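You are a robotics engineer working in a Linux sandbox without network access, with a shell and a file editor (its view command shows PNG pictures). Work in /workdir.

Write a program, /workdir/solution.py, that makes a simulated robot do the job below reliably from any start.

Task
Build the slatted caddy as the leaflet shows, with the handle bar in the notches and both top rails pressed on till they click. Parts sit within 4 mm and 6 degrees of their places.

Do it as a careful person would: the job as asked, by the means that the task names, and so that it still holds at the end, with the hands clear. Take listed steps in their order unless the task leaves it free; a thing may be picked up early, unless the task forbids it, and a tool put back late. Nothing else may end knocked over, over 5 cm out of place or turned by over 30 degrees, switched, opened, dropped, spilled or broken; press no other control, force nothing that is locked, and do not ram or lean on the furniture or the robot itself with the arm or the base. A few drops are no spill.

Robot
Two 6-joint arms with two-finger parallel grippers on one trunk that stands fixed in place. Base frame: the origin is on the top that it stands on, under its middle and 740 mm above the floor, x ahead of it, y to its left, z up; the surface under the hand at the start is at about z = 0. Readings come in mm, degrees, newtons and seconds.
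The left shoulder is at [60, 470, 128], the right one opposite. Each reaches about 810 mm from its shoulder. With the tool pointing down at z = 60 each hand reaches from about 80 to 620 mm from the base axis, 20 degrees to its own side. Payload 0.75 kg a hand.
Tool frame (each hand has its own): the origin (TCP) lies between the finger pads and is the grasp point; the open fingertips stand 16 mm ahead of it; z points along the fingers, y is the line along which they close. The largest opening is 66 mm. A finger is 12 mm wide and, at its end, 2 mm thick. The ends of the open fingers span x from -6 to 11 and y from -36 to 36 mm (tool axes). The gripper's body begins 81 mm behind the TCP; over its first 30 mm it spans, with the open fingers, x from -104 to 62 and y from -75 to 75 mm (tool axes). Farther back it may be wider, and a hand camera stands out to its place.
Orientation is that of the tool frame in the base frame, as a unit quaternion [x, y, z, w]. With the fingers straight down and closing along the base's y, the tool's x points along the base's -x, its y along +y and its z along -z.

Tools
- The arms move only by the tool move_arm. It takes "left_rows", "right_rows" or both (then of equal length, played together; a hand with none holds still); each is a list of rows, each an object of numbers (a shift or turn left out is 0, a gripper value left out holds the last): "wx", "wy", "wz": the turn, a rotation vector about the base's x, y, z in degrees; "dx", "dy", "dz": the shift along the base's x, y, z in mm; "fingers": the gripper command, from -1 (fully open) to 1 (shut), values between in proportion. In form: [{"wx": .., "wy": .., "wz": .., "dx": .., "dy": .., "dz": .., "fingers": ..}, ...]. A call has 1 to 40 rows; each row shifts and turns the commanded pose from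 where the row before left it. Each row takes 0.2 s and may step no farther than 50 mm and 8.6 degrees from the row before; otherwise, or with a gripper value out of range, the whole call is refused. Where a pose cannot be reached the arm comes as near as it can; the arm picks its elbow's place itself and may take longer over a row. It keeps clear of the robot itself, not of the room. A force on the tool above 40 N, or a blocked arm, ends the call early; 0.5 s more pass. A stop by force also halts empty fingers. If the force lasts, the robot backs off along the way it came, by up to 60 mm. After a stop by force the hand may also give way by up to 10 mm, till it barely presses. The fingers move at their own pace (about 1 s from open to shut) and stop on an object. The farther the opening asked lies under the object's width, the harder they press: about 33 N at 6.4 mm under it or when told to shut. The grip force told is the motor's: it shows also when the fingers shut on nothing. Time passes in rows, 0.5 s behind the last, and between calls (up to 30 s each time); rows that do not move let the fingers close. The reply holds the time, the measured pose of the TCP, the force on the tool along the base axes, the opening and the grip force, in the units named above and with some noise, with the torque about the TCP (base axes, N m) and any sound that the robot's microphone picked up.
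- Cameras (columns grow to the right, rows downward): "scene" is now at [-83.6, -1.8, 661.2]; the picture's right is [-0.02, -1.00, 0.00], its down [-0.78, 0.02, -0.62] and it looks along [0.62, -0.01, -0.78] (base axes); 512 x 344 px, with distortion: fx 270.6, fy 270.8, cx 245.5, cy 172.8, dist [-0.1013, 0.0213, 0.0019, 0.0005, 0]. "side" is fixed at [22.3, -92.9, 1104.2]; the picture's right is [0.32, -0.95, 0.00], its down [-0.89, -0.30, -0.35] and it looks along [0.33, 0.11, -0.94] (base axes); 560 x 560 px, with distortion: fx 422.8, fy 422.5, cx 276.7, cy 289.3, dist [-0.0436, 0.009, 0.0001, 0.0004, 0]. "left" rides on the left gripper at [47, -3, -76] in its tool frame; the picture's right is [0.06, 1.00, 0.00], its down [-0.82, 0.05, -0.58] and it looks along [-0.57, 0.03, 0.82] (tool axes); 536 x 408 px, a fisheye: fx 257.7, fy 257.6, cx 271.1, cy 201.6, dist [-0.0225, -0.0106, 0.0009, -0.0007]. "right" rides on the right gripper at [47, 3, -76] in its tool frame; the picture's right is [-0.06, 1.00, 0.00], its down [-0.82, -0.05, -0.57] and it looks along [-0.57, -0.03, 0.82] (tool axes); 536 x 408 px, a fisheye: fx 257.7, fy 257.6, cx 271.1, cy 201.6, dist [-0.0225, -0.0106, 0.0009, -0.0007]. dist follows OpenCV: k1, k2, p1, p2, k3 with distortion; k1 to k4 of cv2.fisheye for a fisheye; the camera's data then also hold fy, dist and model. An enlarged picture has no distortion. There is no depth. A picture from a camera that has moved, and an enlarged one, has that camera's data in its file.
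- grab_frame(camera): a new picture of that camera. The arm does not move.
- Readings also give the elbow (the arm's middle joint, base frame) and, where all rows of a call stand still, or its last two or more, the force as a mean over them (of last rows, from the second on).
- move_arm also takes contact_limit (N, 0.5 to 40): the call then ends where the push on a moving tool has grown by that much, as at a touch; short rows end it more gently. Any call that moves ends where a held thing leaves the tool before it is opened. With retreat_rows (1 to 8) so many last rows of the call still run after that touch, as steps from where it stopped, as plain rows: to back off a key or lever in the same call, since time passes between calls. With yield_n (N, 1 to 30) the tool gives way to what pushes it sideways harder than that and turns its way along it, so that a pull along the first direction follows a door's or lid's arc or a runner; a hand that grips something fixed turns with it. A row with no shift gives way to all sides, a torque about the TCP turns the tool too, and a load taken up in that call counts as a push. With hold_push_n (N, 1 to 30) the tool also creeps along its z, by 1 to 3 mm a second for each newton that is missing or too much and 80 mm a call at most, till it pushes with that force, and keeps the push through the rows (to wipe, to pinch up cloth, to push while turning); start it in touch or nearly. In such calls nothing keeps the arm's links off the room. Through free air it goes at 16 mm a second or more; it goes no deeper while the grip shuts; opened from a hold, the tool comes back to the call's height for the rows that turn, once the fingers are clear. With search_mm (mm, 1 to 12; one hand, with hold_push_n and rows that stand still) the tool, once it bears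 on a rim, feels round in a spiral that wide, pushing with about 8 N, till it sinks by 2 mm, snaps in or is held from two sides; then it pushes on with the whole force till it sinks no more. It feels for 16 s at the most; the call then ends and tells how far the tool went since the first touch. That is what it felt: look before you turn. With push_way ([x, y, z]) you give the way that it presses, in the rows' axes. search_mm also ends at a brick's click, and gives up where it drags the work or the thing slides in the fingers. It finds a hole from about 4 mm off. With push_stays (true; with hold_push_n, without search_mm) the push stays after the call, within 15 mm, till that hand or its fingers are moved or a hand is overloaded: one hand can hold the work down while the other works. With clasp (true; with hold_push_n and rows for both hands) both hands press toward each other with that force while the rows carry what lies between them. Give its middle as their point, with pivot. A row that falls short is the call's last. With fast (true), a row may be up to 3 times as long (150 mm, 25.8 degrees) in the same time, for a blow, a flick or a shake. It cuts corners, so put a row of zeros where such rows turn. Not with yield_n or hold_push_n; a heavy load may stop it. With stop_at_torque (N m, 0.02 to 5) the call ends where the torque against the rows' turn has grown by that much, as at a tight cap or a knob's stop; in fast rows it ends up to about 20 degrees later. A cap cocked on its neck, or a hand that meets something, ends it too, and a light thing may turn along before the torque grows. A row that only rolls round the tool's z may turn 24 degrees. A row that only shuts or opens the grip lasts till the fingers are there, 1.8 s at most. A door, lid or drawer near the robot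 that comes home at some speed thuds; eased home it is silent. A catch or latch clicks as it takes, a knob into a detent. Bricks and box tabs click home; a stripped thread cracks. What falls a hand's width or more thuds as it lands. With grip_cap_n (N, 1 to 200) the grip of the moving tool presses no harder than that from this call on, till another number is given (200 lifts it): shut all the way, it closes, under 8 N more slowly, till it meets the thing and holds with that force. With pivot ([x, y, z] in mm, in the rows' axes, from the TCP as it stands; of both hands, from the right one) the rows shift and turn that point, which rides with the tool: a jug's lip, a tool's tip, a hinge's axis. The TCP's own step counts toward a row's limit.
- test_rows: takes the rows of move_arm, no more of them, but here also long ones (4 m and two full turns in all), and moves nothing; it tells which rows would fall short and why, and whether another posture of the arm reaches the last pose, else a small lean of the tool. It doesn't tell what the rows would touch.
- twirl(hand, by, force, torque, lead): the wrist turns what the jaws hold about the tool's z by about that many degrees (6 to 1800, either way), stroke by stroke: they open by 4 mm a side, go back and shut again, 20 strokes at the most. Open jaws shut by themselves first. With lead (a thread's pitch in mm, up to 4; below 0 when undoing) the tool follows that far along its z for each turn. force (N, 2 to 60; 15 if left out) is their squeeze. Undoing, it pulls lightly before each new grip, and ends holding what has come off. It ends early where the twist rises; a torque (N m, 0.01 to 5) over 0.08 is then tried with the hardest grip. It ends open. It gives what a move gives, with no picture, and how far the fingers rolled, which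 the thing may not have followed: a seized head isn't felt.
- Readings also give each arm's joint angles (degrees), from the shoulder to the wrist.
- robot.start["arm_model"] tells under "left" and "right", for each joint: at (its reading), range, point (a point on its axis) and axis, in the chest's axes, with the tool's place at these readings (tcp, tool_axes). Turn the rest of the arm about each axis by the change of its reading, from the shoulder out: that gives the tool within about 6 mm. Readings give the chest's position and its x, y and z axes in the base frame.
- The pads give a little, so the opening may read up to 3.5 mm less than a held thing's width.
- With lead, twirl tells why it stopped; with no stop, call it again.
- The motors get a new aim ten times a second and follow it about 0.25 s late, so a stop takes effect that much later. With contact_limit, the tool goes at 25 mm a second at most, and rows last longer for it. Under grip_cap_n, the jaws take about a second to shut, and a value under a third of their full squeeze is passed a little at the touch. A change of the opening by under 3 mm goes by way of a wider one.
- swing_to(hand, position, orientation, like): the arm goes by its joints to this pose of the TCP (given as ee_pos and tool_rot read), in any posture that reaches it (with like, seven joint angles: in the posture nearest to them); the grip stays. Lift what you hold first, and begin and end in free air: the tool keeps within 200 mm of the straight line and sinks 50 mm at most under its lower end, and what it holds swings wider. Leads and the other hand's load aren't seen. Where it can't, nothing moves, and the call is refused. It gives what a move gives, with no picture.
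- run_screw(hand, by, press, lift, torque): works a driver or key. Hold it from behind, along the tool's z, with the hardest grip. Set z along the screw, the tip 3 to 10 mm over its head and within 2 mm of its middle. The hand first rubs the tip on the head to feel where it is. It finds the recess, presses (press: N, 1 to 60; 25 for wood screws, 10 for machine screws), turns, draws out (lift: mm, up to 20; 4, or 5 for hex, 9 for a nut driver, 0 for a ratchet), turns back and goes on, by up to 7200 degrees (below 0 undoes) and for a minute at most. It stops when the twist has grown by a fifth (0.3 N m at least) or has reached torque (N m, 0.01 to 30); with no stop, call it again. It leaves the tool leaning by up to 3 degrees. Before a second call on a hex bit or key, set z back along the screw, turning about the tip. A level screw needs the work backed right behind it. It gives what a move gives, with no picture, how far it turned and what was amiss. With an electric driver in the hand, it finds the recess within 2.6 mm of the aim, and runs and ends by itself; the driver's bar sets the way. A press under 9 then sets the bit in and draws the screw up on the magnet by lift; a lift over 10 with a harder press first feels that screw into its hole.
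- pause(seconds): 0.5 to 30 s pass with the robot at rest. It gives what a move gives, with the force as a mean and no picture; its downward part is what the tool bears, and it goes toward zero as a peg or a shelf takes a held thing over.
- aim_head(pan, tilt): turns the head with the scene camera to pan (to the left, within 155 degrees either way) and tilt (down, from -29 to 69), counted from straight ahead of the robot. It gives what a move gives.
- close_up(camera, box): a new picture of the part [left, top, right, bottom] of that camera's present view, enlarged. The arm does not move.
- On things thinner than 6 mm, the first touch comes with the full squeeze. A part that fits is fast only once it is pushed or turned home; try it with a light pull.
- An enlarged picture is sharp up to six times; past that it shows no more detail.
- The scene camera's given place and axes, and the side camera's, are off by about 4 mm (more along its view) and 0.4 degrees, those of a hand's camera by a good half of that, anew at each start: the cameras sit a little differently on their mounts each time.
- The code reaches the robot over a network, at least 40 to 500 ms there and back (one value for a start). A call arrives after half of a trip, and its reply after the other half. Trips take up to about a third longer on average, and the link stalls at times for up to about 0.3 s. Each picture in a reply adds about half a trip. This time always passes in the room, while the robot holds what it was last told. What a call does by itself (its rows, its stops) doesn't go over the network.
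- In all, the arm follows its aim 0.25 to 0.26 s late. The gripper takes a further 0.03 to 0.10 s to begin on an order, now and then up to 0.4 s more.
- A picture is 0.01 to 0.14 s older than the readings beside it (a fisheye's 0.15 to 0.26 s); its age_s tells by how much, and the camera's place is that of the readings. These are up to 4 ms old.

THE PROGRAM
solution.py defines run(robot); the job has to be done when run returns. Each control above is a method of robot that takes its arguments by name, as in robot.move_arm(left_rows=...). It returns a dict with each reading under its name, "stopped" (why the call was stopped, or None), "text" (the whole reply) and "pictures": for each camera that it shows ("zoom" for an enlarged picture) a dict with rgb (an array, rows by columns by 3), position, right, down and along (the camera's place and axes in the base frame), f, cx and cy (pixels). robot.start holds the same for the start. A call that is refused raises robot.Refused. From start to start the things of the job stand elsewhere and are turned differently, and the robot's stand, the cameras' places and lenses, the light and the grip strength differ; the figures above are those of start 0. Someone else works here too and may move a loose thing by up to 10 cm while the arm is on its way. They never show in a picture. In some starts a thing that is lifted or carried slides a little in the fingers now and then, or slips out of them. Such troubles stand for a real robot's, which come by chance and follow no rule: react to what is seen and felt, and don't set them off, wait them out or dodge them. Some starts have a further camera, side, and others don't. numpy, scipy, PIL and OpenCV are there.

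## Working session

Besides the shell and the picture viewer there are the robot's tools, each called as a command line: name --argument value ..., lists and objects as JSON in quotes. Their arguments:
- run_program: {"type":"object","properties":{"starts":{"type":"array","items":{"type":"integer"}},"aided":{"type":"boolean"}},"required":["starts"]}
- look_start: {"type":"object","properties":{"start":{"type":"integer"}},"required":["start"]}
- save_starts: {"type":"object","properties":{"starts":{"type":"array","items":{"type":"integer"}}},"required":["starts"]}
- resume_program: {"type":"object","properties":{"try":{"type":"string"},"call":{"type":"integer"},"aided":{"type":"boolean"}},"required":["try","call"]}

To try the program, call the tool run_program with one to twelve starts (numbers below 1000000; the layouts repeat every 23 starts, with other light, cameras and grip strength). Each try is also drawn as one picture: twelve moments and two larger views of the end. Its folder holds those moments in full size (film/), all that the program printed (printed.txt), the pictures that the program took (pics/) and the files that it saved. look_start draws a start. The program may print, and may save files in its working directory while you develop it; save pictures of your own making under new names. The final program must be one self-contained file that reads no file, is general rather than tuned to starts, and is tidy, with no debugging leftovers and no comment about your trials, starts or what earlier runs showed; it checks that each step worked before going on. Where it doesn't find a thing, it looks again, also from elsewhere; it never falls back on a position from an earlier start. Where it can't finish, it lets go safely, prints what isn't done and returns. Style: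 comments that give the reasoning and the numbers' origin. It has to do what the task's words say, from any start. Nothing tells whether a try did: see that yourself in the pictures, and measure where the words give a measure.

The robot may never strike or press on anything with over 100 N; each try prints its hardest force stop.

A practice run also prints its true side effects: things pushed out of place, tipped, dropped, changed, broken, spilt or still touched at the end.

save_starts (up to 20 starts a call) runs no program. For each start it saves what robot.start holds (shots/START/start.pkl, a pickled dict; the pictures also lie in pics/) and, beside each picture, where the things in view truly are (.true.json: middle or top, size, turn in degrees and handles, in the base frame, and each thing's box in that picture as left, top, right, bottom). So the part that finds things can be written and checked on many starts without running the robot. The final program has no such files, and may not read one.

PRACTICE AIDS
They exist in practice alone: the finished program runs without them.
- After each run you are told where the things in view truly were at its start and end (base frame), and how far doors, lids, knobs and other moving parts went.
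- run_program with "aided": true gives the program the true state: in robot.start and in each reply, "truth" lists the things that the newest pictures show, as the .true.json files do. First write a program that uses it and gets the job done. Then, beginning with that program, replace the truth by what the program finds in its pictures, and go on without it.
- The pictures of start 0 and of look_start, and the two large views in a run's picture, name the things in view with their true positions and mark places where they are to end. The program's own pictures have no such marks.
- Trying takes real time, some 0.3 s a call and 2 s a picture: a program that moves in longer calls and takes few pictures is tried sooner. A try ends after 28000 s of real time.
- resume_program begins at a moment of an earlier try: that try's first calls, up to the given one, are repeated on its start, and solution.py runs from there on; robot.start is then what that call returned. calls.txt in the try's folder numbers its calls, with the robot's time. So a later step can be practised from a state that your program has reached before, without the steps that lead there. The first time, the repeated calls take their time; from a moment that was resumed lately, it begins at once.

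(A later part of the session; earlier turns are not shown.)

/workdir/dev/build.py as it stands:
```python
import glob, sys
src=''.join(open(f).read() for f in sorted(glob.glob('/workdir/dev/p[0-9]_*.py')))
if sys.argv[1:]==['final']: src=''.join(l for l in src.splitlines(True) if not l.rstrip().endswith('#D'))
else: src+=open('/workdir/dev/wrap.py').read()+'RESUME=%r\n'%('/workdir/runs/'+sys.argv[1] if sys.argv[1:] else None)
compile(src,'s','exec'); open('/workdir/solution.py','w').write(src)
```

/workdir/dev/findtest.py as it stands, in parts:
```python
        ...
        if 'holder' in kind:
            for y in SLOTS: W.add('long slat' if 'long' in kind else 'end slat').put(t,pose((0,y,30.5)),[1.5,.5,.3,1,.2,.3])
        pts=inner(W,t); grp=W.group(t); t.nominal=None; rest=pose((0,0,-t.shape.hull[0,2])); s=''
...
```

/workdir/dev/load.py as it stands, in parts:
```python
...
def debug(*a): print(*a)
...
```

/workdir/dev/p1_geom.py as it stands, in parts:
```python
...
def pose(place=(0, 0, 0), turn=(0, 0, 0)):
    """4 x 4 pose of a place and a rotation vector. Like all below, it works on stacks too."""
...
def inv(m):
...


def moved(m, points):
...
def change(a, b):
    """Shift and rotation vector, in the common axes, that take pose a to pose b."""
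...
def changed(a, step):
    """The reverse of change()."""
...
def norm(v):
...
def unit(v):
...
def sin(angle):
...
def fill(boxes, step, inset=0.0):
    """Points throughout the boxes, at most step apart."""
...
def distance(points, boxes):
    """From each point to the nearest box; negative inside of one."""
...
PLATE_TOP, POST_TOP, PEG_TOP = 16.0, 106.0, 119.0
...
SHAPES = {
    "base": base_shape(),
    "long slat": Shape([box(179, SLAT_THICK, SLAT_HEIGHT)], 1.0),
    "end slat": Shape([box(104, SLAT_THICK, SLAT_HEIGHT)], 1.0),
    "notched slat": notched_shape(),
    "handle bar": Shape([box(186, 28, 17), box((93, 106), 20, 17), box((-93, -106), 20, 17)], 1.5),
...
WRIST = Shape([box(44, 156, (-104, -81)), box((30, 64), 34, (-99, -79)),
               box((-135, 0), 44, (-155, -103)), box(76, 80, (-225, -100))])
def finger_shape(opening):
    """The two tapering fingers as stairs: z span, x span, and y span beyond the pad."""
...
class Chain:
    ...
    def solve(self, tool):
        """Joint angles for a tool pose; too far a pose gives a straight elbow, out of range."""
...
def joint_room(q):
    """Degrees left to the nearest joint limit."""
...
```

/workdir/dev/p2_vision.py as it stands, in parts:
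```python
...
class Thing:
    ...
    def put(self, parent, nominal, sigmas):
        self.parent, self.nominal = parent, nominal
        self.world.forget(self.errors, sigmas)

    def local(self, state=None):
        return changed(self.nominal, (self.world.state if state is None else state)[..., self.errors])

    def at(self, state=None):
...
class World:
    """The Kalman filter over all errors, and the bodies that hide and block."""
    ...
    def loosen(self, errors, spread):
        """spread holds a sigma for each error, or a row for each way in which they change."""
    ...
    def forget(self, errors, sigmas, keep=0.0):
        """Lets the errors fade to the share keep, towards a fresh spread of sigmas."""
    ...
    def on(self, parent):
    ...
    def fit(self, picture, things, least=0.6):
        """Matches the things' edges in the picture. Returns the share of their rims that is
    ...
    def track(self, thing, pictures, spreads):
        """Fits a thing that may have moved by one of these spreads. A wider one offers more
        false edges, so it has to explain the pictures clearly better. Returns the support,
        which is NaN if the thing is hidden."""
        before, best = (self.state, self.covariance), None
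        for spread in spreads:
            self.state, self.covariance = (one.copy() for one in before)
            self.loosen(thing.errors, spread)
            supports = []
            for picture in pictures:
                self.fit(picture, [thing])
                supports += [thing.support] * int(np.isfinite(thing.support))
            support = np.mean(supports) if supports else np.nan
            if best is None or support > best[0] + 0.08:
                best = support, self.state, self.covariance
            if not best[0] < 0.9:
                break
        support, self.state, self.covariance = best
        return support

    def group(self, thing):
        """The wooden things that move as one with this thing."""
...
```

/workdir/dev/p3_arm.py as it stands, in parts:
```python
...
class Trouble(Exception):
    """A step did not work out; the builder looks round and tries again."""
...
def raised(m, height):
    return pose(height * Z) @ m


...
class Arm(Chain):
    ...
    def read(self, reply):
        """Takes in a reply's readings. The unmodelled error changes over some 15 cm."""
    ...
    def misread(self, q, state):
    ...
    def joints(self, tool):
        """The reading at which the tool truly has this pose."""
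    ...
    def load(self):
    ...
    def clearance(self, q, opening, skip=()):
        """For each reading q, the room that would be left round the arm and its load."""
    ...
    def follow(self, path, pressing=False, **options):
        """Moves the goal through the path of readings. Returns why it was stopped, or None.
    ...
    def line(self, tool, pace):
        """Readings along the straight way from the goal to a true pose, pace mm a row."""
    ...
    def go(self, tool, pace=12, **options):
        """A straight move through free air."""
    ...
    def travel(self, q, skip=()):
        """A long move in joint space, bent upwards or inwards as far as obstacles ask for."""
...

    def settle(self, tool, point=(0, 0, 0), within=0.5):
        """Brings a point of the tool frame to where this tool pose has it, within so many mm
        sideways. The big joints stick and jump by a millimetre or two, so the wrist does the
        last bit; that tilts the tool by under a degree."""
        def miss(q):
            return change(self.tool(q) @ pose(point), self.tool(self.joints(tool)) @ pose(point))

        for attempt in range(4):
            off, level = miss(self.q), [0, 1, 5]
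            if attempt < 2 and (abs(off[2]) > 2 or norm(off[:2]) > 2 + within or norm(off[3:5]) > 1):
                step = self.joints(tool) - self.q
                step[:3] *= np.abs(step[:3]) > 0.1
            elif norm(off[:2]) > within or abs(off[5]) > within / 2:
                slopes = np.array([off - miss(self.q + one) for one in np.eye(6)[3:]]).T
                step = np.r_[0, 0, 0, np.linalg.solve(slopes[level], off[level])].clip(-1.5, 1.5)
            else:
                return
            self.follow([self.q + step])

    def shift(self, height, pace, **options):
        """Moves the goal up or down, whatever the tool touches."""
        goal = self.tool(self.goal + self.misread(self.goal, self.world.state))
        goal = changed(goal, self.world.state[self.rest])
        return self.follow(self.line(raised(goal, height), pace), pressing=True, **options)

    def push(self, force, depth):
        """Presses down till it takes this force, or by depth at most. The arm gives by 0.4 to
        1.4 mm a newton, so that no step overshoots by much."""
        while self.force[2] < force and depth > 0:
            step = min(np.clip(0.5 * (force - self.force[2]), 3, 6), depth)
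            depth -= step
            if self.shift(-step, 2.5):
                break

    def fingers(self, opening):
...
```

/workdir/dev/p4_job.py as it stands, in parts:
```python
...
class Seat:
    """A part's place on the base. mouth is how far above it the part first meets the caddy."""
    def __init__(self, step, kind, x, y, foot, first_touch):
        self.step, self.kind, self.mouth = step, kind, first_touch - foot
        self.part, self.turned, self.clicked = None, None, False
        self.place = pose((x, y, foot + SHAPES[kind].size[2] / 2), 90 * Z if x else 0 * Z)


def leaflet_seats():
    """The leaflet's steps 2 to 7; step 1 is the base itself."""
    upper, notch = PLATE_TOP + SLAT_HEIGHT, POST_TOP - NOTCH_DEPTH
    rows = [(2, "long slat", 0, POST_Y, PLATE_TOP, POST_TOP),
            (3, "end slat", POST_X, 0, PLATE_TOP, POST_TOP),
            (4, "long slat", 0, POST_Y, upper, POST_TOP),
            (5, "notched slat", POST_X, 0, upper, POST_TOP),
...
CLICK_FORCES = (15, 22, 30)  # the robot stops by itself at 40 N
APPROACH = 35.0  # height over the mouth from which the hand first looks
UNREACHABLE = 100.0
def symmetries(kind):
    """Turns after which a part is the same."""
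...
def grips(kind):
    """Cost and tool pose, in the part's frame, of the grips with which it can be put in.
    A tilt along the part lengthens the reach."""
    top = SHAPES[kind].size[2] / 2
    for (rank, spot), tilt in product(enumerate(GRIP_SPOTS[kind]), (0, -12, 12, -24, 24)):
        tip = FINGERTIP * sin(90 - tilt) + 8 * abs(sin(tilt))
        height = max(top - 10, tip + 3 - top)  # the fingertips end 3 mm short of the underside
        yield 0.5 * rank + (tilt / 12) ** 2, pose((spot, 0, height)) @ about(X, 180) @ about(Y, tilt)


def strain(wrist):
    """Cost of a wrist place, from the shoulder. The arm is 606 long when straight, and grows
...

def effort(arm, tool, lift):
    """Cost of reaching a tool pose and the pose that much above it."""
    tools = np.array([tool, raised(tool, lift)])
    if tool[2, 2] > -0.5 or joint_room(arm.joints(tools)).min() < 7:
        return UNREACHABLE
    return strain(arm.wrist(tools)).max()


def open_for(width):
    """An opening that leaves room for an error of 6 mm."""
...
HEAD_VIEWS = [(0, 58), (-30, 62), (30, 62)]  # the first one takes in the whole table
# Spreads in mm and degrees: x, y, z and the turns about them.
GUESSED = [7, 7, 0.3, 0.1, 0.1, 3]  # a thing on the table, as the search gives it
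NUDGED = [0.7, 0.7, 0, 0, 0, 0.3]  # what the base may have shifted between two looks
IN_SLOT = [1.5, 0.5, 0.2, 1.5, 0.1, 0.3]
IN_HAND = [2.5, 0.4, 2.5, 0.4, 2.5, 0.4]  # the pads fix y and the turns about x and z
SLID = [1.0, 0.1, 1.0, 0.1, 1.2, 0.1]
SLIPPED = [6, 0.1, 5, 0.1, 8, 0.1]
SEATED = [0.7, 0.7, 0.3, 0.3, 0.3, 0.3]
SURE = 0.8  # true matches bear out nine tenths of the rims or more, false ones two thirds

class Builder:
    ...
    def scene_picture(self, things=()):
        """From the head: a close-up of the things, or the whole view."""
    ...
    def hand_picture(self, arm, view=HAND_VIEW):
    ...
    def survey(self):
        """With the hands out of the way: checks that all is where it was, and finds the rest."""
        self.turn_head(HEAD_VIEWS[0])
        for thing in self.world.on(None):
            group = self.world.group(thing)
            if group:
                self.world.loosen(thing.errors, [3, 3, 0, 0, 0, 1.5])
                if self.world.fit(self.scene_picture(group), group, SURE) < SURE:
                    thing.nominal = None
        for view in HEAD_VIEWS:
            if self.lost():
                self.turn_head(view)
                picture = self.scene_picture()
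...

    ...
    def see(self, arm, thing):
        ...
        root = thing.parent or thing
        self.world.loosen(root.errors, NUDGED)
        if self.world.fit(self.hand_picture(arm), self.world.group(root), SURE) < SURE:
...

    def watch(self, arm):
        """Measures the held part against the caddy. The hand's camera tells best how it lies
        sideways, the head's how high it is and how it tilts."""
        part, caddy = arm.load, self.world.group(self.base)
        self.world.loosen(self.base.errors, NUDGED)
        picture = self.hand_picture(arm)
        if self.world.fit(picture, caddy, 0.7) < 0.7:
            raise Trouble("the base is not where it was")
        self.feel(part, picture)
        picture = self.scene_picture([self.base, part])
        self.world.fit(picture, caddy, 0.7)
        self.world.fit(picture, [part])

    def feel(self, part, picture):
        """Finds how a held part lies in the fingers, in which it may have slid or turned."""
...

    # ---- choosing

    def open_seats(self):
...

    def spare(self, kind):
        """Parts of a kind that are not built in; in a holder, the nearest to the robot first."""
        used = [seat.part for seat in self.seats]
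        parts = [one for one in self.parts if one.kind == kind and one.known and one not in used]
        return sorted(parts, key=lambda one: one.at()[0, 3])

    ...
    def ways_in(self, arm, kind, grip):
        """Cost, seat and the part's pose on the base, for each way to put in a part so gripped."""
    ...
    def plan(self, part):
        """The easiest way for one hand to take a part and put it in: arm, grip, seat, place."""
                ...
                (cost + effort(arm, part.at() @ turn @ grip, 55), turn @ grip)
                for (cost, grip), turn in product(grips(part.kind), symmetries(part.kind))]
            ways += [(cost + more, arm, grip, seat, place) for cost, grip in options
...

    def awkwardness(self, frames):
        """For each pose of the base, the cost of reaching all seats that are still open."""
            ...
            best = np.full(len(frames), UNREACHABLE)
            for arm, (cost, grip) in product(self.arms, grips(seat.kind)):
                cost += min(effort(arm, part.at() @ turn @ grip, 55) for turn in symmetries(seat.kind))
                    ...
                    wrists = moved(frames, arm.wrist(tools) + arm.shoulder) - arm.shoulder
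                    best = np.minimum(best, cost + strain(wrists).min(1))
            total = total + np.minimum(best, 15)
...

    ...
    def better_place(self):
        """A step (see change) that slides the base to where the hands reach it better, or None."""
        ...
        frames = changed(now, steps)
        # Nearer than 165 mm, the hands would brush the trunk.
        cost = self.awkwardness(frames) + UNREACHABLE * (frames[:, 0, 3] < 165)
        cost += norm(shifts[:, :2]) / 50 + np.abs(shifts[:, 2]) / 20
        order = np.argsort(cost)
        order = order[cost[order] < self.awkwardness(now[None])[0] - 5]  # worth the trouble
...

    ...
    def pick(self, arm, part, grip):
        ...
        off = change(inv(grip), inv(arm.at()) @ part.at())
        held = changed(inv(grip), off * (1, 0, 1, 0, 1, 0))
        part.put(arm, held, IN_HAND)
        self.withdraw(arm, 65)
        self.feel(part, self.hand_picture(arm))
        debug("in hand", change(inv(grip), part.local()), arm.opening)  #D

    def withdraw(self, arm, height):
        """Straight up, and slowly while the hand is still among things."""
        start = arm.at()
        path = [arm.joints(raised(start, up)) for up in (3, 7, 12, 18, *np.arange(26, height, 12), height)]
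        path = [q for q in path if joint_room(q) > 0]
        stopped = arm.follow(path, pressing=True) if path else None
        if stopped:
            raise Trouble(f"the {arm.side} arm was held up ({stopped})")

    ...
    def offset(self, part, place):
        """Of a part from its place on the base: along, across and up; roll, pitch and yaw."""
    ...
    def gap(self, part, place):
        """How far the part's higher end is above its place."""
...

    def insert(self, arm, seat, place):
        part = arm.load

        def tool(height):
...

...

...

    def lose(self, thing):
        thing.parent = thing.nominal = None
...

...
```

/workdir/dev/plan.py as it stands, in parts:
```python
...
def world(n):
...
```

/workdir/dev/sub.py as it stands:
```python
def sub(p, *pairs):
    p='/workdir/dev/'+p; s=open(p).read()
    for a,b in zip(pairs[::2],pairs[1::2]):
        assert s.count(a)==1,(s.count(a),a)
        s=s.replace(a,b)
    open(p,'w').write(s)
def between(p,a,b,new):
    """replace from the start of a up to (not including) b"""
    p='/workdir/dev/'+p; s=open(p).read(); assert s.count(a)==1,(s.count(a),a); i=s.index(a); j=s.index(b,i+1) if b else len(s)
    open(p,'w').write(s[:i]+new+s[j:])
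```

```bash
cd /workdir; cat > /tmp/e2.py <<'EOF'
exec(open('/workdir/dev/sub.py').read())
sub('p2_vision.py',
'''    def local(self, state=None):
''','''    def loosen(self, sigmas):
        """Allows for shifts along and turns about its own axes; in a hand, about the pads."""
        frame = self.local()
        axes, lever = frame[:3, :3].T, frame[:3, 3] * (self.parent in self.world.arms)
        ways = np.block([[axes, 0 * axes], [np.radians(np.cross(axes, lever)), axes]])
        self.world.loosen(self.errors, np.diag(sigmas) @ ways)

    def local(self, state=None):
''',
'''        self.world.forget(self.errors, sigmas)

''','''        self.world.forget(self.errors, np.zeros(6))
        if nominal is not None:
            self.loosen(sigmas)

''',
'''            self.loosen(thing.errors, spread)
            supports''','''            thing.loosen(spread)
            supports''')
sub('p3_arm.py',
'''    def settle(self, tool, point=(0, 0, 0), within=0.5):
        """Brings a point of the tool frame to where this tool pose has it, within so many mm
        sideways. The big joints stick and jump by a millimetre or two, so the wrist does the
        last bit; that tilts the tool by under a degree."""
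        def miss(q):
            return change(self.tool(q) @ pose(point), self.tool(self.joints(tool)) @ pose(point))

        for attempt in range(4):
            off, level = miss(self.q), [0, 1, 5]
''','''    def by_wrist(self, point, moves):
        """Steps of the wrist's joints that move a point of the tool frame by dx, dy and a yaw.
        The big joints stick and jump by a millimetre or two, but the wrist runs freely."""
        now, *turned = self.tool(self.q + np.eye(7, 6, -1)[[0, 4, 5, 6]]) @ pose(point)
        slopes = np.array([change(now, one)[[0, 1, 5]] for one in turned])
        return moves @ inv(slopes) @ np.eye(6)[3:]

    def settle(self, tool, point=(0, 0, 0), within=0.5):
        """Brings a point of the tool frame to where this tool pose has it, within so many mm
        sideways. The wrist does the last bit, which tilts the tool by under a degree."""
        for attempt in range(4):
            off = change(*self.tool([self.q, self.joints(tool)]) @ pose(point))
''',
'''                slopes = np.array([off - miss(self.q + one) for one in np.eye(6)[3:]]).T
                step = np.r_[0, 0, 0, np.linalg.solve(slopes[level], off[level])].clip(-1.5, 1.5)
''','''                step = self.by_wrist(point, off[[0, 1, 5]]).clip(-1.5, 1.5)
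''')
between('p3_arm.py','    def shift(self','    def push(self','''    def lifted(self, heights):
        """The goals that lie so far straight above the present one."""
        goal = self.tool(self.goal + self.misread(self.goal, self.world.state))
        return self.joints(raised(changed(goal, self.world.state[self.rest]), heights))

    def shift(self, height, pace):
        """Moves the goal up or down, whatever the tool touches."""
        count = int(abs(height) / pace) + 1
        return self.follow(self.lifted(np.linspace(0, height, count + 1)[1:]), pressing=True)

    def wriggle(self, drop, sink, point, sway):
        """Goes down by drop, and then by sink while a point of the tool frame swings round
        three times in a growing ellipse, up to sway across the fingers and half that along."""
        shares = np.r_[np.zeros(3), np.linspace(0, 1, 22)[1:], 1, 1]
        heights = -np.r_[np.linspace(0, drop, 4)[1:], drop + sink * shares[3:]]
        size = sway * shares * np.r_[np.ones(24), 0.5, 0]
        across = unit(self.at()[:3, 1] * (1, 1, 0))
        moves = (np.outer(size * sin(1080 * shares + 90), across)
                 + np.outer(size * sin(1080 * shares) / 2, np.cross(Z, across)))
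        return self.follow(self.lifted(heights) + self.by_wrist(point, moves), pressing=True)

''')
sub('p3_arm.py','''    return pose(height * Z) @ m
''','''    return pose(np.multiply.outer(height, Z)) @ m
''')
sub('p4_job.py',
'''IN_HAND = [2.5, 0.4, 2.5, 0.4, 2.5, 0.4]  # the pads fix y and the turns about x and z
SLID = [1.0, 0.1, 1.0, 0.1, 1.2, 0.1]
SLIPPED = [6, 0.1, 5, 0.1, 8, 0.1]
SEATED = [0.7, 0.7, 0.3, 0.3, 0.3, 0.3]
''','''IN_HAND = [1.0, 0.3, 1.0, 0.3, 1.0, 0.3]  # the pads fix y and the turns about x and z
SWIVELLED = [0.25, 0, 0.3, 0, 0.8, 0]
SLIPPED = [5, 0, 5, 0, 8, 0]
SEATED = [1, 0.6, 1, 0.6, 0.7, 0.3]
WEDGED = [4, 1, 15, 2, 8, 1]
''',
'''# Spreads in mm and degrees: x, y, z and the turns about them.''','''# Spreads in mm and degrees, in a thing's own axes: x, y, z and the turns about them.''',
'''                self.world.loosen(thing.errors, [3, 3, 0, 0, 0, 1.5])
                if self.world.fit(self.scene_picture(group), group, SURE) < SURE:
                    thing.nominal = None
''','''                picture = self.scene_picture(group)
                self.world.loosen(thing.errors, [3, 3, 0, 0, 0, 1.5])
                if self.world.fit(picture, group, SURE) < SURE:
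                    thing.nominal = None
                for part in self.world.on(thing):
                    self.inspect(part, [picture])
''',
'''        part, caddy = arm.load, self.world.group(self.base)
        self.world.loosen(self.base.errors, NUDGED)
        picture = self.hand_picture(arm)
        if self.world.fit(picture, caddy, 0.7) < 0.7:
            raise Trouble("the base is not where it was")
        self.feel(part, picture)
        picture = self.scene_picture([self.base, part])
        self.world.fit(picture, caddy, 0.7)
        self.world.fit(picture, [part])
''','''        part, caddy = arm.load, self.world.group(self.base)
        self.check_grip(arm)
        self.base.loosen(NUDGED)
        pictures = self.hand_picture(arm), self.scene_picture([self.base, part])
        if self.world.fit(pictures[0], caddy, 0.7) < 0.7:
            raise Trouble("the base is not where it was")
        self.world.fit(pictures[1], caddy, 0.7)
        self.feel(part, pictures)
''')
between('p4_job.py','    def feel(self','    # ---- choosing','''    def check_grip(self, arm):
        if arm.opening < 5:  # the thinnest part reads 8.5 or more
            part = arm.load
            self.lose(part)
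            raise Trouble(f"the {part.kind} has slipped out of the fingers")

    def feel(self, part, pictures):
        """Finds how a held part lies in the fingers, in which it may have slid or turned."""
        if self.world.track(part, pictures, [SWIVELLED, SLIPPED]) < 0.6:
            raise Trouble(f"the {part.kind} is not as it was gripped")

    def inspect(self, part, pictures):
        """Checks a part in a holder or the caddy. A seat whose part lies amiss is open again."""
        support = self.world.track(part, pictures, [np.multiply(0.3, SEATED), WEDGED])
        if support < 0.65:
            self.lose(part)
        for seat in self.seats:
            if seat.part is part:
                off = self.offset(part, seat.turned)
                debug("SEATED", part.kind, off, support)  #D
                if norm(off[:3]) > 3.5 or norm(off[3:]) > 3:  # the task allows 4 mm and 6 degrees
                    seat.part = None

''')
sub('p4_job.py',
'''        """Parts of a kind that are not built in; in a holder, the nearest to the robot first."""''',
'''        """Parts of a kind that are not built in: first one in a hand or astray in the caddy,
        then the nearest to the robot."""''',
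'''        return sorted(parts, key=lambda one: one.at()[0, 3])''',
'''        return sorted(parts, key=lambda one: (one.parent not in (*self.arms, self.base), one.at()[0, 3]))''',
'''        self.withdraw(arm, 65)
        self.feel(part, self.hand_picture(arm))
''','''        self.withdraw(arm, lift)
        self.check_grip(arm)
        self.feel(part, [self.hand_picture(arm)])
''',
'''        held = changed(inv(grip), off * (1, 0, 1, 0, 1, 0))
''','''        held = changed(inv(grip), off * (1, 0, 1, 0, 1, 0))
        lift = max(65, PEG_TOP + 40 - part.at()[2, 3]) if part.parent is self.base else 65
''')
between('p4_job.py','    def insert(self','    def lose(self','''    def holding(self, part, place, height):
        """The tool's pose that holds the part so high over its place."""
        return self.base.at() @ raised(place, height) @ inv(part.local())

    def enter(self, arm, seat, place, sway):
        """Lines the held part up just over its seat, and feels for the way in."""
        part, hover = arm.load, seat.mouth + 5
        foot = (part.local() @ inv(place) @ raised(place, -part.shape.size[2] / 2))[:3, 3]
        arm.go(self.holding(part, place, hover), pace=6)
        for _ in range(3):
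            self.watch(arm)
            off = self.offset(part, place)
            arm.settle(self.holding(part, place, hover), foot, 0.6)
            debug("hover", off, self.offset(part, place), change(part.nominal, part.local()))  #D
            if norm(off[:2]) < 3 and norm(off[3:]) < 2:  # so small a correction is sure
                break
        # The arm is a spring: 9 mm beyond the mouth, a part that is held up is pressed with
        # some 6 N, and the hand has come 2 to 5 mm of the way.
        arm.wriggle(self.offset(part, place)[2] - seat.mouth + 1, 8, foot, sway)
        debug("pushed", self.offset(part, place), arm.force)  #D
        if self.offset(part, place)[2] < seat.mouth - 5:
            arm.shift(9 - seat.trial, 2.5)
            self.watch(arm)
            debug("entered?", self.offset(part, place), change(part.nominal, part.local()))  #D
        return self.gap(part, place) < seat.mouth - 0.55 * seat.trial

    def lower(self, arm, place):
        """Takes a part that has entered the rest of the way, levelling it first."""
        part = arm.load
        start = self.offset(part, place)[2]
        heights = np.linspace(start, -2, int(max(start, 0) / 4) + 2)
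        arm.clicked = False
        stopped = arm.follow(arm.joints(self.holding(part, place, heights)), pressing=True, contact_limit=12)
        debug("down", self.offset(part, place), arm.force, stopped)  #D
        if part.kind == "top rail" and self.gap(part, place) < 6:
            for force in CLICK_FORCES:
                arm.push(force, 30)
                debug("pressed", self.offset(part, place), arm.force)  #D
                if arm.clicked:
                    break
            arm.follow(arm.line(raised(arm.at(), -1), 4), pressing=True)
        return arm.clicked or self.gap(part, place) < 4

    def insert(self, arm, seat, place):
        part = arm.load
        arm.travel(arm.joints(self.holding(part, place, seat.mouth + APPROACH)))
        self.watch(arm)
        debug("above", self.offset(part, place), "mouth", seat.mouth)  #D
        for sway in 3, 4, 5, 5, 6:
            if self.enter(arm, seat, place, sway) and self.lower(arm, place):
                break
            self.withdraw(arm, max(seat.mouth + 10 - self.offset(part, place)[2], 8))
        else:
            raise Trouble(f"the {part.kind} does not go in")
        self.check_grip(arm)
        arm.fingers(open_for(part.shape.size[1]))
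        caddy = self.world.group(self.base)
        part.put(self.base, place, SEATED)
        seat.part, seat.turned, seat.clicked = part, place, arm.clicked
        self.withdraw(arm, max(60, 150 - arm.at()[2, 3]))
        self.base.loosen(NUDGED)
        pictures = self.hand_picture(arm), self.scene_picture([self.base])
        for picture in pictures:
            self.world.fit(picture, caddy)
        self.inspect(part, pictures)
        if seat.part is None:
            raise Trouble(f"the {part.kind} is not in its place")

''')
sub('p4_job.py',
'''        self.part, self.turned, self.clicked = None, None, False
''','''        self.trial = min(self.mouth - 2, 16)  # so deep, it shows whether both ends have entered
        self.part, self.turned, self.clicked = None, None, False
''',
'''        path = [arm.joints(raised(start, up)) for up in (3, 7, 12, 18, *np.arange(26, height, 12), height)]
        path = [q for q in path if joint_room(q) > 0]
        stopped = arm.follow(path, pressing=True) if path else None
''','''        heights = np.r_[0, 3, 7, 12, 18, np.arange(26, height, 12)]
        path = arm.joints(raised(start, np.r_[heights[heights < height], height]))
        path = path[joint_room(path) > 0]
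        stopped = arm.follow(path, pressing=True) if len(path) else None
''',
'''        self.world.loosen(root.errors, NUDGED)''','''        self.world.loosen(root.errors, NUDGED)''',
'''def effort(arm, tool, lift):''','''def crowding(tcp):
    """Cost of a TCP place near the trunk, which the hand's body brushes at 95 mm."""
    return ((140 - norm(tcp[..., :2])).clip(0) / 14) ** 2


def effort(arm, tool, lift):''',
'''                    best = np.minimum(best, cost + strain(wrists).min(1))''',
'''                    costs = strain(wrists) + crowding(moved(frames, tools[:, :3, 3]))
                    best = np.minimum(best, cost + costs.min(1))''',
'''        # Nearer than 165 mm, the hands would brush the trunk.
        cost = self.awkwardness(frames) + UNREACHABLE * (frames[:, 0, 3] < 165)
        cost += norm(shifts[:, :2]) / 50 + np.abs(shifts[:, 2]) / 20
''','''        cost = self.awkwardness(frames) + norm(shifts[:, :2]) / 50 + np.abs(shifts[:, 2]) / 20
''')
EOF
python /tmp/e2.py; grep -n "SLID\|\.put(" dev/p[34]*.py | cut -c1-150; (python dev/plan.py 0 1 2 3 4 5 6 7 8 9 10 11 > /tmp/pa.txt 2>&1 &  python dev/plan.py 12 13 14 15 16 17 18 19 20 21 22 > /tmp/pb.txt 2>&1; wait); cat /tmp/pa.txt /tmp/pb.txt
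```

```text
dev/p3_arm.py:59:        self.camera.put(self, mount, [2, 2, 2, 0.25, 0.25, 0.25])
dev/p4_job.py:103:        self.head.put(None, pose(), [4, 4, 4, 0.4, 0.4, 0.4])
dev/p4_job.py:113:                self.parts[-1].put(self.holders[-1], pose((0, y, HOLDER_FLOOR + SLAT_HEIGHT / 2)), IN_SLOT)
dev/p4_job.py:148:            thing.put(None, next(self.world.guess_leaflet(picture), None), np.zeros(6))
dev/p4_job.py:150:        thing.put(None, pose(), GUESSED)
dev/p4_job.py:163:            thing.put(None, guess, GUESSED)
dev/p4_job.py:168:                    thing.put(None, one, GUESSED)
dev/p4_job.py:170:                thing.put(None, guesses[np.argmax(supports)], GUESSED)
dev/p4_job.py:394:        part.put(arm, held, IN_HAND)
dev/p4_job.py:440:            self.base.put(None, on_table(*guess[:2, 3], heading(guess)), [10, 10, 0.5, 0.2, 0.2, 5])
dev/p4_job.py:516:        part.put(self.base, place, SEATED)
0 [249.  59.] 142 awk 21 >[-12.  -36.    7.5] 10 4s | l35/0 l35/0 r8/0 r0/12 l35/0 l35/0 r22/0 r22/12 l50/12 r20/0 r20/12 6s
1 [200. -48.] 175 awk 44 >[ 24.  36. -30.] 8 4s | l35/0 l35/0 r0/0 r0/12 l35/0 l35/12 r22/0 r22/0 l50/0 r0/12 r20/0 5s
2 [308. -45.] 29 awk 60 >[-84.   12.  -67.5] 7 5s | l35/0 l48/0 r0/0 r0/0 l35/0 l35/12 r22/0 r22/0 l50/0 r0/12 r0/0 6s
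3 [285. -46.] -131 awk 79 >[-60.   0.  75.] 8 5s | l35/0 l48/0 r0/0 r0/12 l35/0 l35/12 r22/0 r22/0 l50/0 r38/12 r0/0 6s
4 [270. -26.] 11 awk 41 >[-48.  36. -45.] 5 4s | l35/0 l35/0 r0/0 r0/12 l35/0 l35/0 r22/0 r22/12 l50/0 r0/12 r0/12 5s
5 [224. -31.] 157 awk 9 3s | l35/0 XX r0/0 r0/0 l35/0 l35/12 r22/0 r22/0 l50/0 r0/0 r0/0 5s
6 [215. -64.] 110 awk 7 3s | l35/0 l48/0 r0/0 r0/12 l35/12 l35/12 r22/0 r22/0 l50/0 r0/0 r20/0 4s
7 [277. -65.] -173 awk 49 >[-36.   48.  -37.5] 6 5s | l35/0 l35/0 r0/0 r0/0 l35/0 l35/12 r22/0 r22/0 l50/0 r0/0 r20/0 6s
8 [213. -52.] -24 awk 17 >[  0.   0. -30.] 4 5s | l35/0 l48/0 r0/0 r0/0 l35/0 l35/12 r22/0 r22/0 l50/0 r0/0 r20/0 6s
9 [248. -36.] 173 awk 35 >[-24.   0. -15.] 14 5s | l35/0 XX r0/0 r0/0 l35/0 l35/12 r22/0 r22/0 l50/0 r0/0 r0/0 6s
10 [187. -56.] 106 awk 9 2s | l35/0 l35/0 r0/0 r0/0 l35/0 l35/0 r22/0 r22/0 l50/0 r0/0 r0/12 3s
11 [358.  -3.] 0 awk 45 >[-132.    12.    -7.5] 11 5s | l35/0 l35/0 r0/0 r0/12 l35/0 l35/12 r22/0 r22/12 l50/0 r0/0 r0/12 6s
12 [295. -19.] 78 awk 53 >[-84. -36.  45.] 6 5s | l35/0 l48/0 r0/0 r0/0 l35/0 l35/12 r22/0 r22/0 l50/0 r0/12 r0/12 6s
13 [215.   0.] -49 awk 8 2s | l35/0 l35/0 r0/0 r0/12 l35/0 l35/0 r22/0 r22/12 l50/0 r0/0 r20/12 4s
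14 [235. -89.] 123 awk 11 3s | l48/0 XX r0/0 r0/0 l35/12 l48/12 r22/0 r22/0 l50/12 r0/0 r0/0 5s
15 [196.  30.] 12 awk 35 >[ 24. -12. -45.] 6 5s | l20/0 l35/0 r0/0 r0/12 l35/0 l35/0 r22/0 r22/12 l50/0 r0/0 r20/12 6s
16 [213. -37.] 9 awk 17 >[  0. -12. -60.] 4 5s | l35/0 l48/0 r0/0 r0/0 l35/0 l35/12 r22/0 r22/0 r50/0 r0/0 r20/0 7s
17 [237. -35.] -42 awk 6 3s | l35/0 l48/0 r0/0 r0/0 l35/0 l35/12 r22/0 r22/0 l50/0 r0/0 r38/24 4s
18 [197. -47.] 6 awk 30 >[ 24.   12.  -37.5] 7 5s | l35/0 XX r0/0 r0/0 l35/0 l35/12 r22/0 r22/0 l50/0 r0/0 r0/0 8s
19 [263. -34.] -99 awk 49 >[-48. -12.  45.] 5 5s | l35/0 l48/0 r0/0 r0/12 l35/0 l35/12 r22/0 r22/0 l50/0 r0/12 r0/0 7s
20 [202.   8.] -79 awk 45 >[ 12.  -60.   22.5] 6 4s | l35/0 l48/0 r0/0 r0/0 l35/0 l35/12 r22/0 r22/0 l50/0 r0/12 r0/0 5s
21 [338. -10.] -91 awk 52 >[-12.    0.   52.5] 11 5s | l35/0 l48/0 r8/0 r0/12 l35/0 l35/12 r22/0 r22/12 l50/0 r0/12 r20/12 6s
22 [ 255. -113.] 9 awk 34 >[-24.  60. -15.] 11 5s | l35/0 XX r0/0 r0/0 l35/0 r5/24 r22/0 r22/0 l50/12 r0/12 r0/0 6s
```

```bash
cd /workdir; cat > /tmp/p2.py <<'EOF'
import sys; args=sys.argv[1:]; sys.argv=sys.argv[:1]
exec(open('/workdir/dev/plan.py').read())
for n in map(int,args):
    b=world(n)
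    for k in range(3):
        st=b.better_place()
        if st is None: break
        b.base.put(None,changed(b.base.at(),st),np.zeros(6))
    p=b.spare('long slat')[0]; arm,grip,seat,place=b.plan(p); p.put(b.base,place,np.zeros(6)); seat.part=p
    part=b.spare('long slat')[0]; ways=[]
    for arm in b.arms:
        options=[(cost+effort(arm,part.at()@turn@grip,55),turn@grip) for (cost,grip),turn in product(grips(part.kind),symmetries(part.kind))]
        ways+=[(cost+more,arm,grip,seat,place) for cost,grip in options if cost<UNREACHABLE for more,seat,place in b.ways_in(arm,part.kind,grip) if more<UNREACHABLE]
    print(n,len(ways))
    for c,arm,grip,seat,place in sorted(ways,key=lambda w:w[0])[:6]:
        T=b.base.at()@place@grip; cl=lambda T:arm.clearance(arm.joints(raised(T,np.array([60,30,12,0]))),24,[part,*b.arms])
        print('  %.1f'%c,arm.side,grip[:3,3],grip[:3,2],'pick',cl(part.at()@grip).min().round(1),'place',cl(T),arm.joints(T).round())
EOF
python /tmp/p2.py 5 9 14 18 22
```

```text
5 16
  3.6 left [35.   0.  12.5] [-0.21 -0.   -0.98] pick 5.3 place [29.4  12.11  5.62 -3.4 ] [ 83.  41.  63. -11.  71.  63.]
  3.9 left [48.   0.  12.5] [-0.21 -0.   -0.98] pick 5.3 place [17.97  3.13 -0.   -1.6 ] [ 84.  39.  66. -11.  70.  64.]
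  4.5 left [35.   0.  12.5] [-0.41 -0.   -0.91] pick 4.3 place [22.28  3.41 -1.93 -6.95] [ 86.  37.  71. -24.  62.  73.]
  5.3 left [48.   0.  12.5] [-0.41 -0.   -0.91] pick 4.3 place [15.01 -1.97 -2.   -4.46] [ 88.  36.  74. -25.  62.  75.]
  5.4 left [20.   0.  12.5] [-0.41 -0.   -0.91] pick 4.3 place [ 30.     3.9   -1.86 -11.4 ] [ 85.  39.  69. -24.  63.  71.]
  5.8 left [-35.    0.   12.5] [ 0.21  0.   -0.98] pick 5.3 place [29.4  12.11  5.62 -3.4 ] [ 83.  41.  63. -11.  71.  63.]
9 8
  4.7 left [-35.    0.   12.5] [ 0.21  0.   -0.98] pick 5.3 place [29.4  12.11  5.62 -3.4 ] [ 83.  42.  60. -11.  72.  63.]
  5.3 left [-48.    0.   12.5] [ 0.21  0.   -0.98] pick 5.3 place [17.97  3.13 -0.   -1.6 ] [ 84.  41.  63. -11.  71.  65.]
  6.6 left [-35.    0.   12.5] [ 0.41  0.   -0.91] pick 4.3 place [22.28  3.41 -1.93 -6.95] [ 86.  39.  69. -24.  64.  74.]
  7.0 left [-20.    0.   12.5] [ 0.41  0.   -0.91] pick 4.3 place [ 30.     3.9   -1.86 -11.4 ] [ 85.  40.  66. -24.  64.  72.]
  7.9 left [-48.    0.   12.5] [ 0.41  0.   -0.91] pick 4.3 place [15.01 -1.97 -2.   -4.46] [ 88.  38.  71. -24.  63.  75.]
  8.2 left [-5.   0.  12.5] [ 0.41  0.   -0.91] pick 4.3 place [30.    3.82 -1.86 -9.6 ] [ 83.  42.  63. -23.  65.  70.]
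14 20
  3.6 left [48.   0.  12.5] [-0.21 -0.   -0.98] pick 3.5 place [17.97  3.13 -0.   -1.6 ] [82. 38. 67. -6. 64. 27.]
  3.7 left [-48.    0.   12.5] [ 0.21  0.   -0.98] pick 5.3 place [17.97  3.13 -0.   -1.6 ] [82. 38. 67. -6. 64. 27.]
  3.9 left [35.   0.  12.5] [-0.21 -0.   -0.98] pick 5.3 place [29.4  12.11  5.62 -3.4 ] [81. 41. 62. -5. 66. 26.]
  3.9 left [-35.    0.   12.5] [ 0.21  0.   -0.98] pick 5.3 place [29.4  12.11  5.62 -3.4 ] [81. 41. 62. -5. 66. 26.]
  4.0 left [35.   0.  12.5] [-0.41 -0.   -0.91] pick -1.9 place [22.28  3.41 -1.93 -6.95] [ 83.  34.  77. -14.  48.  34.]
  4.6 left [-35.    0.   12.5] [ 0.41  0.   -0.91] pick 4.3 place [22.28  3.41 -1.93 -6.95] [ 83.  34.  77. -14.  48.  34.]
18 20
  2.5 left [35.   0.  12.5] [-0.21 -0.   -0.98] pick 5.3 place [29.4  12.11  5.62 -3.4 ] [ 83.  38.  67. -10.  67.  55.]
  2.9 left [48.   0.  12.5] [-0.21 -0.   -0.98] pick 5.3 place [17.97  3.13 -0.   -1.6 ] [ 84.  36.  70. -10.  66.  56.]
  3.1 left [-35.    0.   12.5] [ 0.21  0.   -0.98] pick 5.3 place [29.4  12.11  5.62 -3.4 ] [ 83.  38.  67. -10.  67.  55.]
  3.6 left [-48.    0.   12.5] [ 0.21  0.   -0.98] pick 5.3 place [17.97  3.13 -0.   -1.6 ] [ 84.  36.  70. -10.  66.  56.]
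  4.0 left [20.   0.  12.5] [-0.21 -0.   -0.98] pick 5.3 place [30.   20.97  2.97 -5.03] [ 82.  40.  63. -10.  69.  53.]
  4.0 left [35.   0.  12.5] [-0.41 -0.   -0.91] pick 4.3 place [22.28  3.41 -1.93 -6.95] [ 87.  34.  77. -24.  57.  66.]
22 14
  3.1 right [48.   0.  12.5] [-0.21 -0.   -0.98] pick 5.3 place [17.97  3.13 -0.   -1.6 ] [  54.   21.   97.   11.   69. -125.]
  3.1 right [48.   0.  12.5] [-0.21 -0.   -0.98] pick 5.3 place [17.97  3.13 -0.   -1.6 ] [ 78.  12. 111. -14.  57.  92.]
  3.4 right [35.   0.  12.5] [-0.21 -0.   -0.98] pick 5.3 place [29.4  12.11  5.62 -3.4 ] [  55.   20.   99.   11.   68. -124.]
  3.4 right [35.   0.  12.5] [-0.21 -0.   -0.98] pick 5.3 place [29.4  12.11  5.62 -3.4 ] [ 76.  12. 111. -14.  56.  90.]
  4.0 right [35.   0.  12.5] [-0.41 -0.   -0.91] pick 4.3 place [22.28  3.41 -1.93 -6.95] [  51.   25.   94.   21.   76. -131.]
  4.0 right [35.   0.  12.5] [-0.41 -0.   -0.91] pick 4.3 place [22.28  3.41 -1.93 -6.95] [ 82.  13. 112. -29.  58. 105.]
```

```bash
cd /workdir; cat > /tmp/e3.py <<'EOF'
exec(open('/workdir/dev/sub.py').read())
sub('p4_job.py',
'''        self.place = pose((x, y, foot + SHAPES[kind].size[2] / 2), 90 * Z if x else 0 * Z)
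''','''        self.place = pose((x, y, foot + SHAPES[kind].size[2] / 2), 90 * Z if x else 0 * Z)
        self.grips = [(cost, grip) for cost, grip in grips(kind) if self.leaves_room(grip)]

    def leaves_room(self, grip):
        """Whether a hand with this grip stays clear of the posts."""
        fingers = finger_shape(open_for(SHAPES[self.kind].size[1]))
        return all(distance(moved(self.place @ grip, fill(shape.boxes, 8)), SHAPES["base"].boxes).min()
                   > margin for shape, margin in [(fingers, 1), (WRIST, 5)])
''',
'(0, -12, 12, -24, 24)','(0, -6, 6, -12, 12, -24, 24)',
'''product(self.arms, grips(seat.kind)):''','''product(self.arms, seat.grips):''',
'''product(grips(part.kind), symmetries(part.kind))]''','''product(self.open_seats()[0].grips, symmetries(part.kind))]''')
EOF
python /tmp/e3.py; python - <<'EOF'
exec(open('/workdir/dev/load.py').read())
for s in leaflet_seats()[::2]+leaflet_seats()[-1:]: print(s.kind,[(int(g[0,3]),round(np.degrees(np.arcsin(g[0,2])))) for c,g in s.grips])
EOF
(python dev/plan.py 0 1 2 3 4 5 6 7 8 9 10 11 > /tmp/pa.txt 2>&1 &  python dev/plan.py 12 13 14 15 16 17 18 19 20 21 22 > /tmp/pb.txt 2>&1; wait); cat /tmp/pa.txt /tmp/pb.txt
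```

```text
long slat [(35, 0), (35, 6), (35, 12), (20, 0), (20, -6), (20, 6), (20, 12), (48, 0), (48, 6), (5, 0), (5, -6), (5, 6), (5, -12), (5, 12)]
end slat [(0, 0), (0, 6), (0, 12), (8, 0), (8, 6), (8, 12), (-8, 0)]
long slat [(35, 0), (35, -6), (35, 6), (35, -12), (35, 12), (35, -24), (35, 24), (20, 0), (20, -6), (20, 6), (20, -12), (20, 12), (20, -24), (20, 24), (48, 0), (48, -6), (48, 6), (48, -12), (48, 12), (48, -24), (48, 24), (5, 0), (5, -6), (5, 6), (5, -12), (5, 12), (5, -24), (5, 24)]
notched slat [(22, 0), (22, -6), (22, 6), (22, -12), (22, 12), (22, 24), (-22, 0), (-22, -6), (-22, 6), (-22, -12), (-22, 12), (-22, -24)]
handle bar [(50, 0), (50, -6), (50, 6), (50, -12), (50, 12), (50, -24), (50, 24), (30, 0), (30, -6), (30, 6), (30, -12), (30, 12), (30, -24), (30, 24), (70, 0), (70, -6), (70, 6), (70, -12), (70, 12), (70, -24), (70, 24), (0, 0), (0, -6), (0, 6), (0, -12), (0, 12), (0, -24), (0, 24)]
top rail [(0, 0), (0, -6), (0, 6), (0, -12), (0, 12), (0, -24), (0, 24), (20, 0), (20, -6), (20, 6), (20, -12), (20, 12), (20, -24), (20, 24), (38, 0), (38, -6), (38, 6), (38, -12), (38, 12), (38, -24), (38, 24)]
top rail [(0, 0), (0, -6), (0, 6), (0, -12), (0, 12), (0, -24), (0, 24), (20, 0), (20, -6), (20, 6), (20, -12), (20, 12), (20, -24), (20, 24), (38, 0), (38, -6), (38, 6), (38, -12), (38, 12), (38, -24), (38, 24)]
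0 [249.  59.] 142 awk 40 >[-24. -48.  15.] 8 4s | l35/0 l35/0 r0/6 r0/0 l35/0 l35/6 r22/0 r22/6 l50/6 r0/6 r0/6 5s
1 [200. -48.] 175 awk 43 >[ 24.  36. -30.] 6 5s | l35/6 l35/0 r0/0 r0/6 l35/0 l35/6 r22/0 r22/6 l50/0 r20/6 r0/6 6s
2 [308. -45.] 29 awk 78 >[-84.   12.  -67.5] 7 5s | l35/0 l48/0 r0/0 r0/6 l35/0 l35/12 r22/0 r22/0 l50/0 r0/12 r0/0 6s
3 [285. -46.] -131 awk 79 >[-72.   12.   67.5] 8 5s | l35/0 l35/0 r0/0 r0/12 l35/0 l35/6 r22/0 r22/6 l50/0 r38/12 r38/6 6s
4 [270. -26.] 11 awk 40 >[-36.   36.  -37.5] 5 4s | l35/0 l35/0 r0/0 r0/12 l35/0 l35/6 r22/0 r22/6 l50/0 r20/6 r20/6 5s
5 [224. -31.] 157 awk 20 >[  0.  24. -15.] 4 4s | l35/0 l35/0 r0/0 r0/12 l35/0 l35/6 r22/0 r22/6 l50/0 r0/0 r20/6 5s
6 [215. -64.] 110 awk 7 2s | l35/0 l48/0 r0/0 r0/6 l35/6 l35/6 r22/0 r22/6 l50/0 r0/0 r0/6 3s
7 [277. -65.] -173 awk 49 >[-36.   48.  -37.5] 6 5s | l35/0 l35/0 r0/0 r0/6 l35/0 l35/12 r22/0 r22/0 l50/0 r0/0 r0/6 6s
8 [213. -52.] -24 awk 25 >[  0.   24.  -22.5] 5 5s | l35/0 l35/0 r0/0 r0/6 l35/0 l35/6 r22/6 r22/6 l50/0 r0/0 r0/6 6s
9 [248. -36.] 173 awk 34 >[-48.  12. -15.] 21 6s | l35/0 l5/12 r0/0 r0/0 l35/0 l35/12 r22/0 r22/0 l50/0 r0/6 r0/0 6s
10 [187. -56.] 106 awk 9 2s | l35/0 l35/0 r0/0 r0/0 l35/6 l35/6 r22/6 r22/0 l50/0 r0/0 r0/6 3s
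11 [358.  -3.] 0 awk 61 >[-132.    12.    -7.5] 10 6s | l35/0 l35/0 r0/0 r0/12 l35/0 l35/6 r22/0 r22/6 l50/0 r0/0 r20/6 7s
12 [295. -19.] 78 awk 65 >[-84. -12.  45.] 6 5s | l35/0 l35/0 r0/0 r0/6 l35/0 l35/6 r22/0 r22/6 l50/0 r0/6 r0/6 6s
13 [215.   0.] -49 awk 8 2s | l35/0 l35/0 r0/0 r0/12 l35/0 l35/0 r22/0 r22/12 l50/0 r0/0 r38/6 3s
14 [235. -89.] 123 awk 24 >[ 0. 36.  0.] 7 5s | l35/0 l48/0 r0/0 r0/6 l35/6 l35/12 r22/6 r22/6 l50/0 r0/0 r0/6 6s
15 [196.  30.] 12 awk 35 >[ 36.  -12.  -37.5] 5 5s | l35/6 l35/0 r0/12 r8/0 l35/0 l35/6 r22/0 r22/6 l50/0 r0/6 r20/6 6s
16 [213. -37.] 9 awk 24 >[-12.  -12.  -67.5] 5 5s | l35/0 l48/0 r0/0 r0/0 l35/0 l35/6 r22/0 r22/6 r50/0 r0/0 r0/6 7s
17 [237. -35.] -42 awk 6 3s | l35/0 l48/0 r0/0 r0/6 l35/0 l35/12 r22/0 r22/0 l50/0 r0/0 r38/24 4s
18 [197. -47.] 6 awk 29 >[ 12.  -24.  -67.5] 8 5s | l35/0 l48/0 r0/0 r0/0 l35/6 l35/12 r22/6 r22/0 l50/6 r0/6 r0/0 7s
19 [263. -34.] -99 awk 62 >[-60.  -12.   37.5] 5 5s | l35/0 l35/0 r0/0 r0/6 l35/0 l35/6 r22/6 r22/6 l50/0 r0/6 r0/6 6s
20 [202.   8.] -79 awk 45 >[ 12. -48.  15.] 6 5s | l35/0 l35/0 r0/0 r0/12 l35/0 l35/6 r22/0 r22/6 l50/0 r38/6 r20/6 6s
21 [338. -10.] -91 awk 64 >[-12.    0.   52.5] 13 >[-96.   0.   0.] 4 7s | l35/0 l35/0 r0/0 r0/12 l35/0 l35/6 r22/0 r22/6 l50/0 r0/6 r20/6 8s
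22 [ 255. -113.] 9 awk 58 >[-24.  60. -15.] 23 4s | l35/0 XX r0/0 r0/0 l35/0 r5/24 r22/6 r22/0 l50/6 r20/6 r0/0 6s
```

```bash
cd /workdir; python dev/build.py
```

```text
(no output)
```

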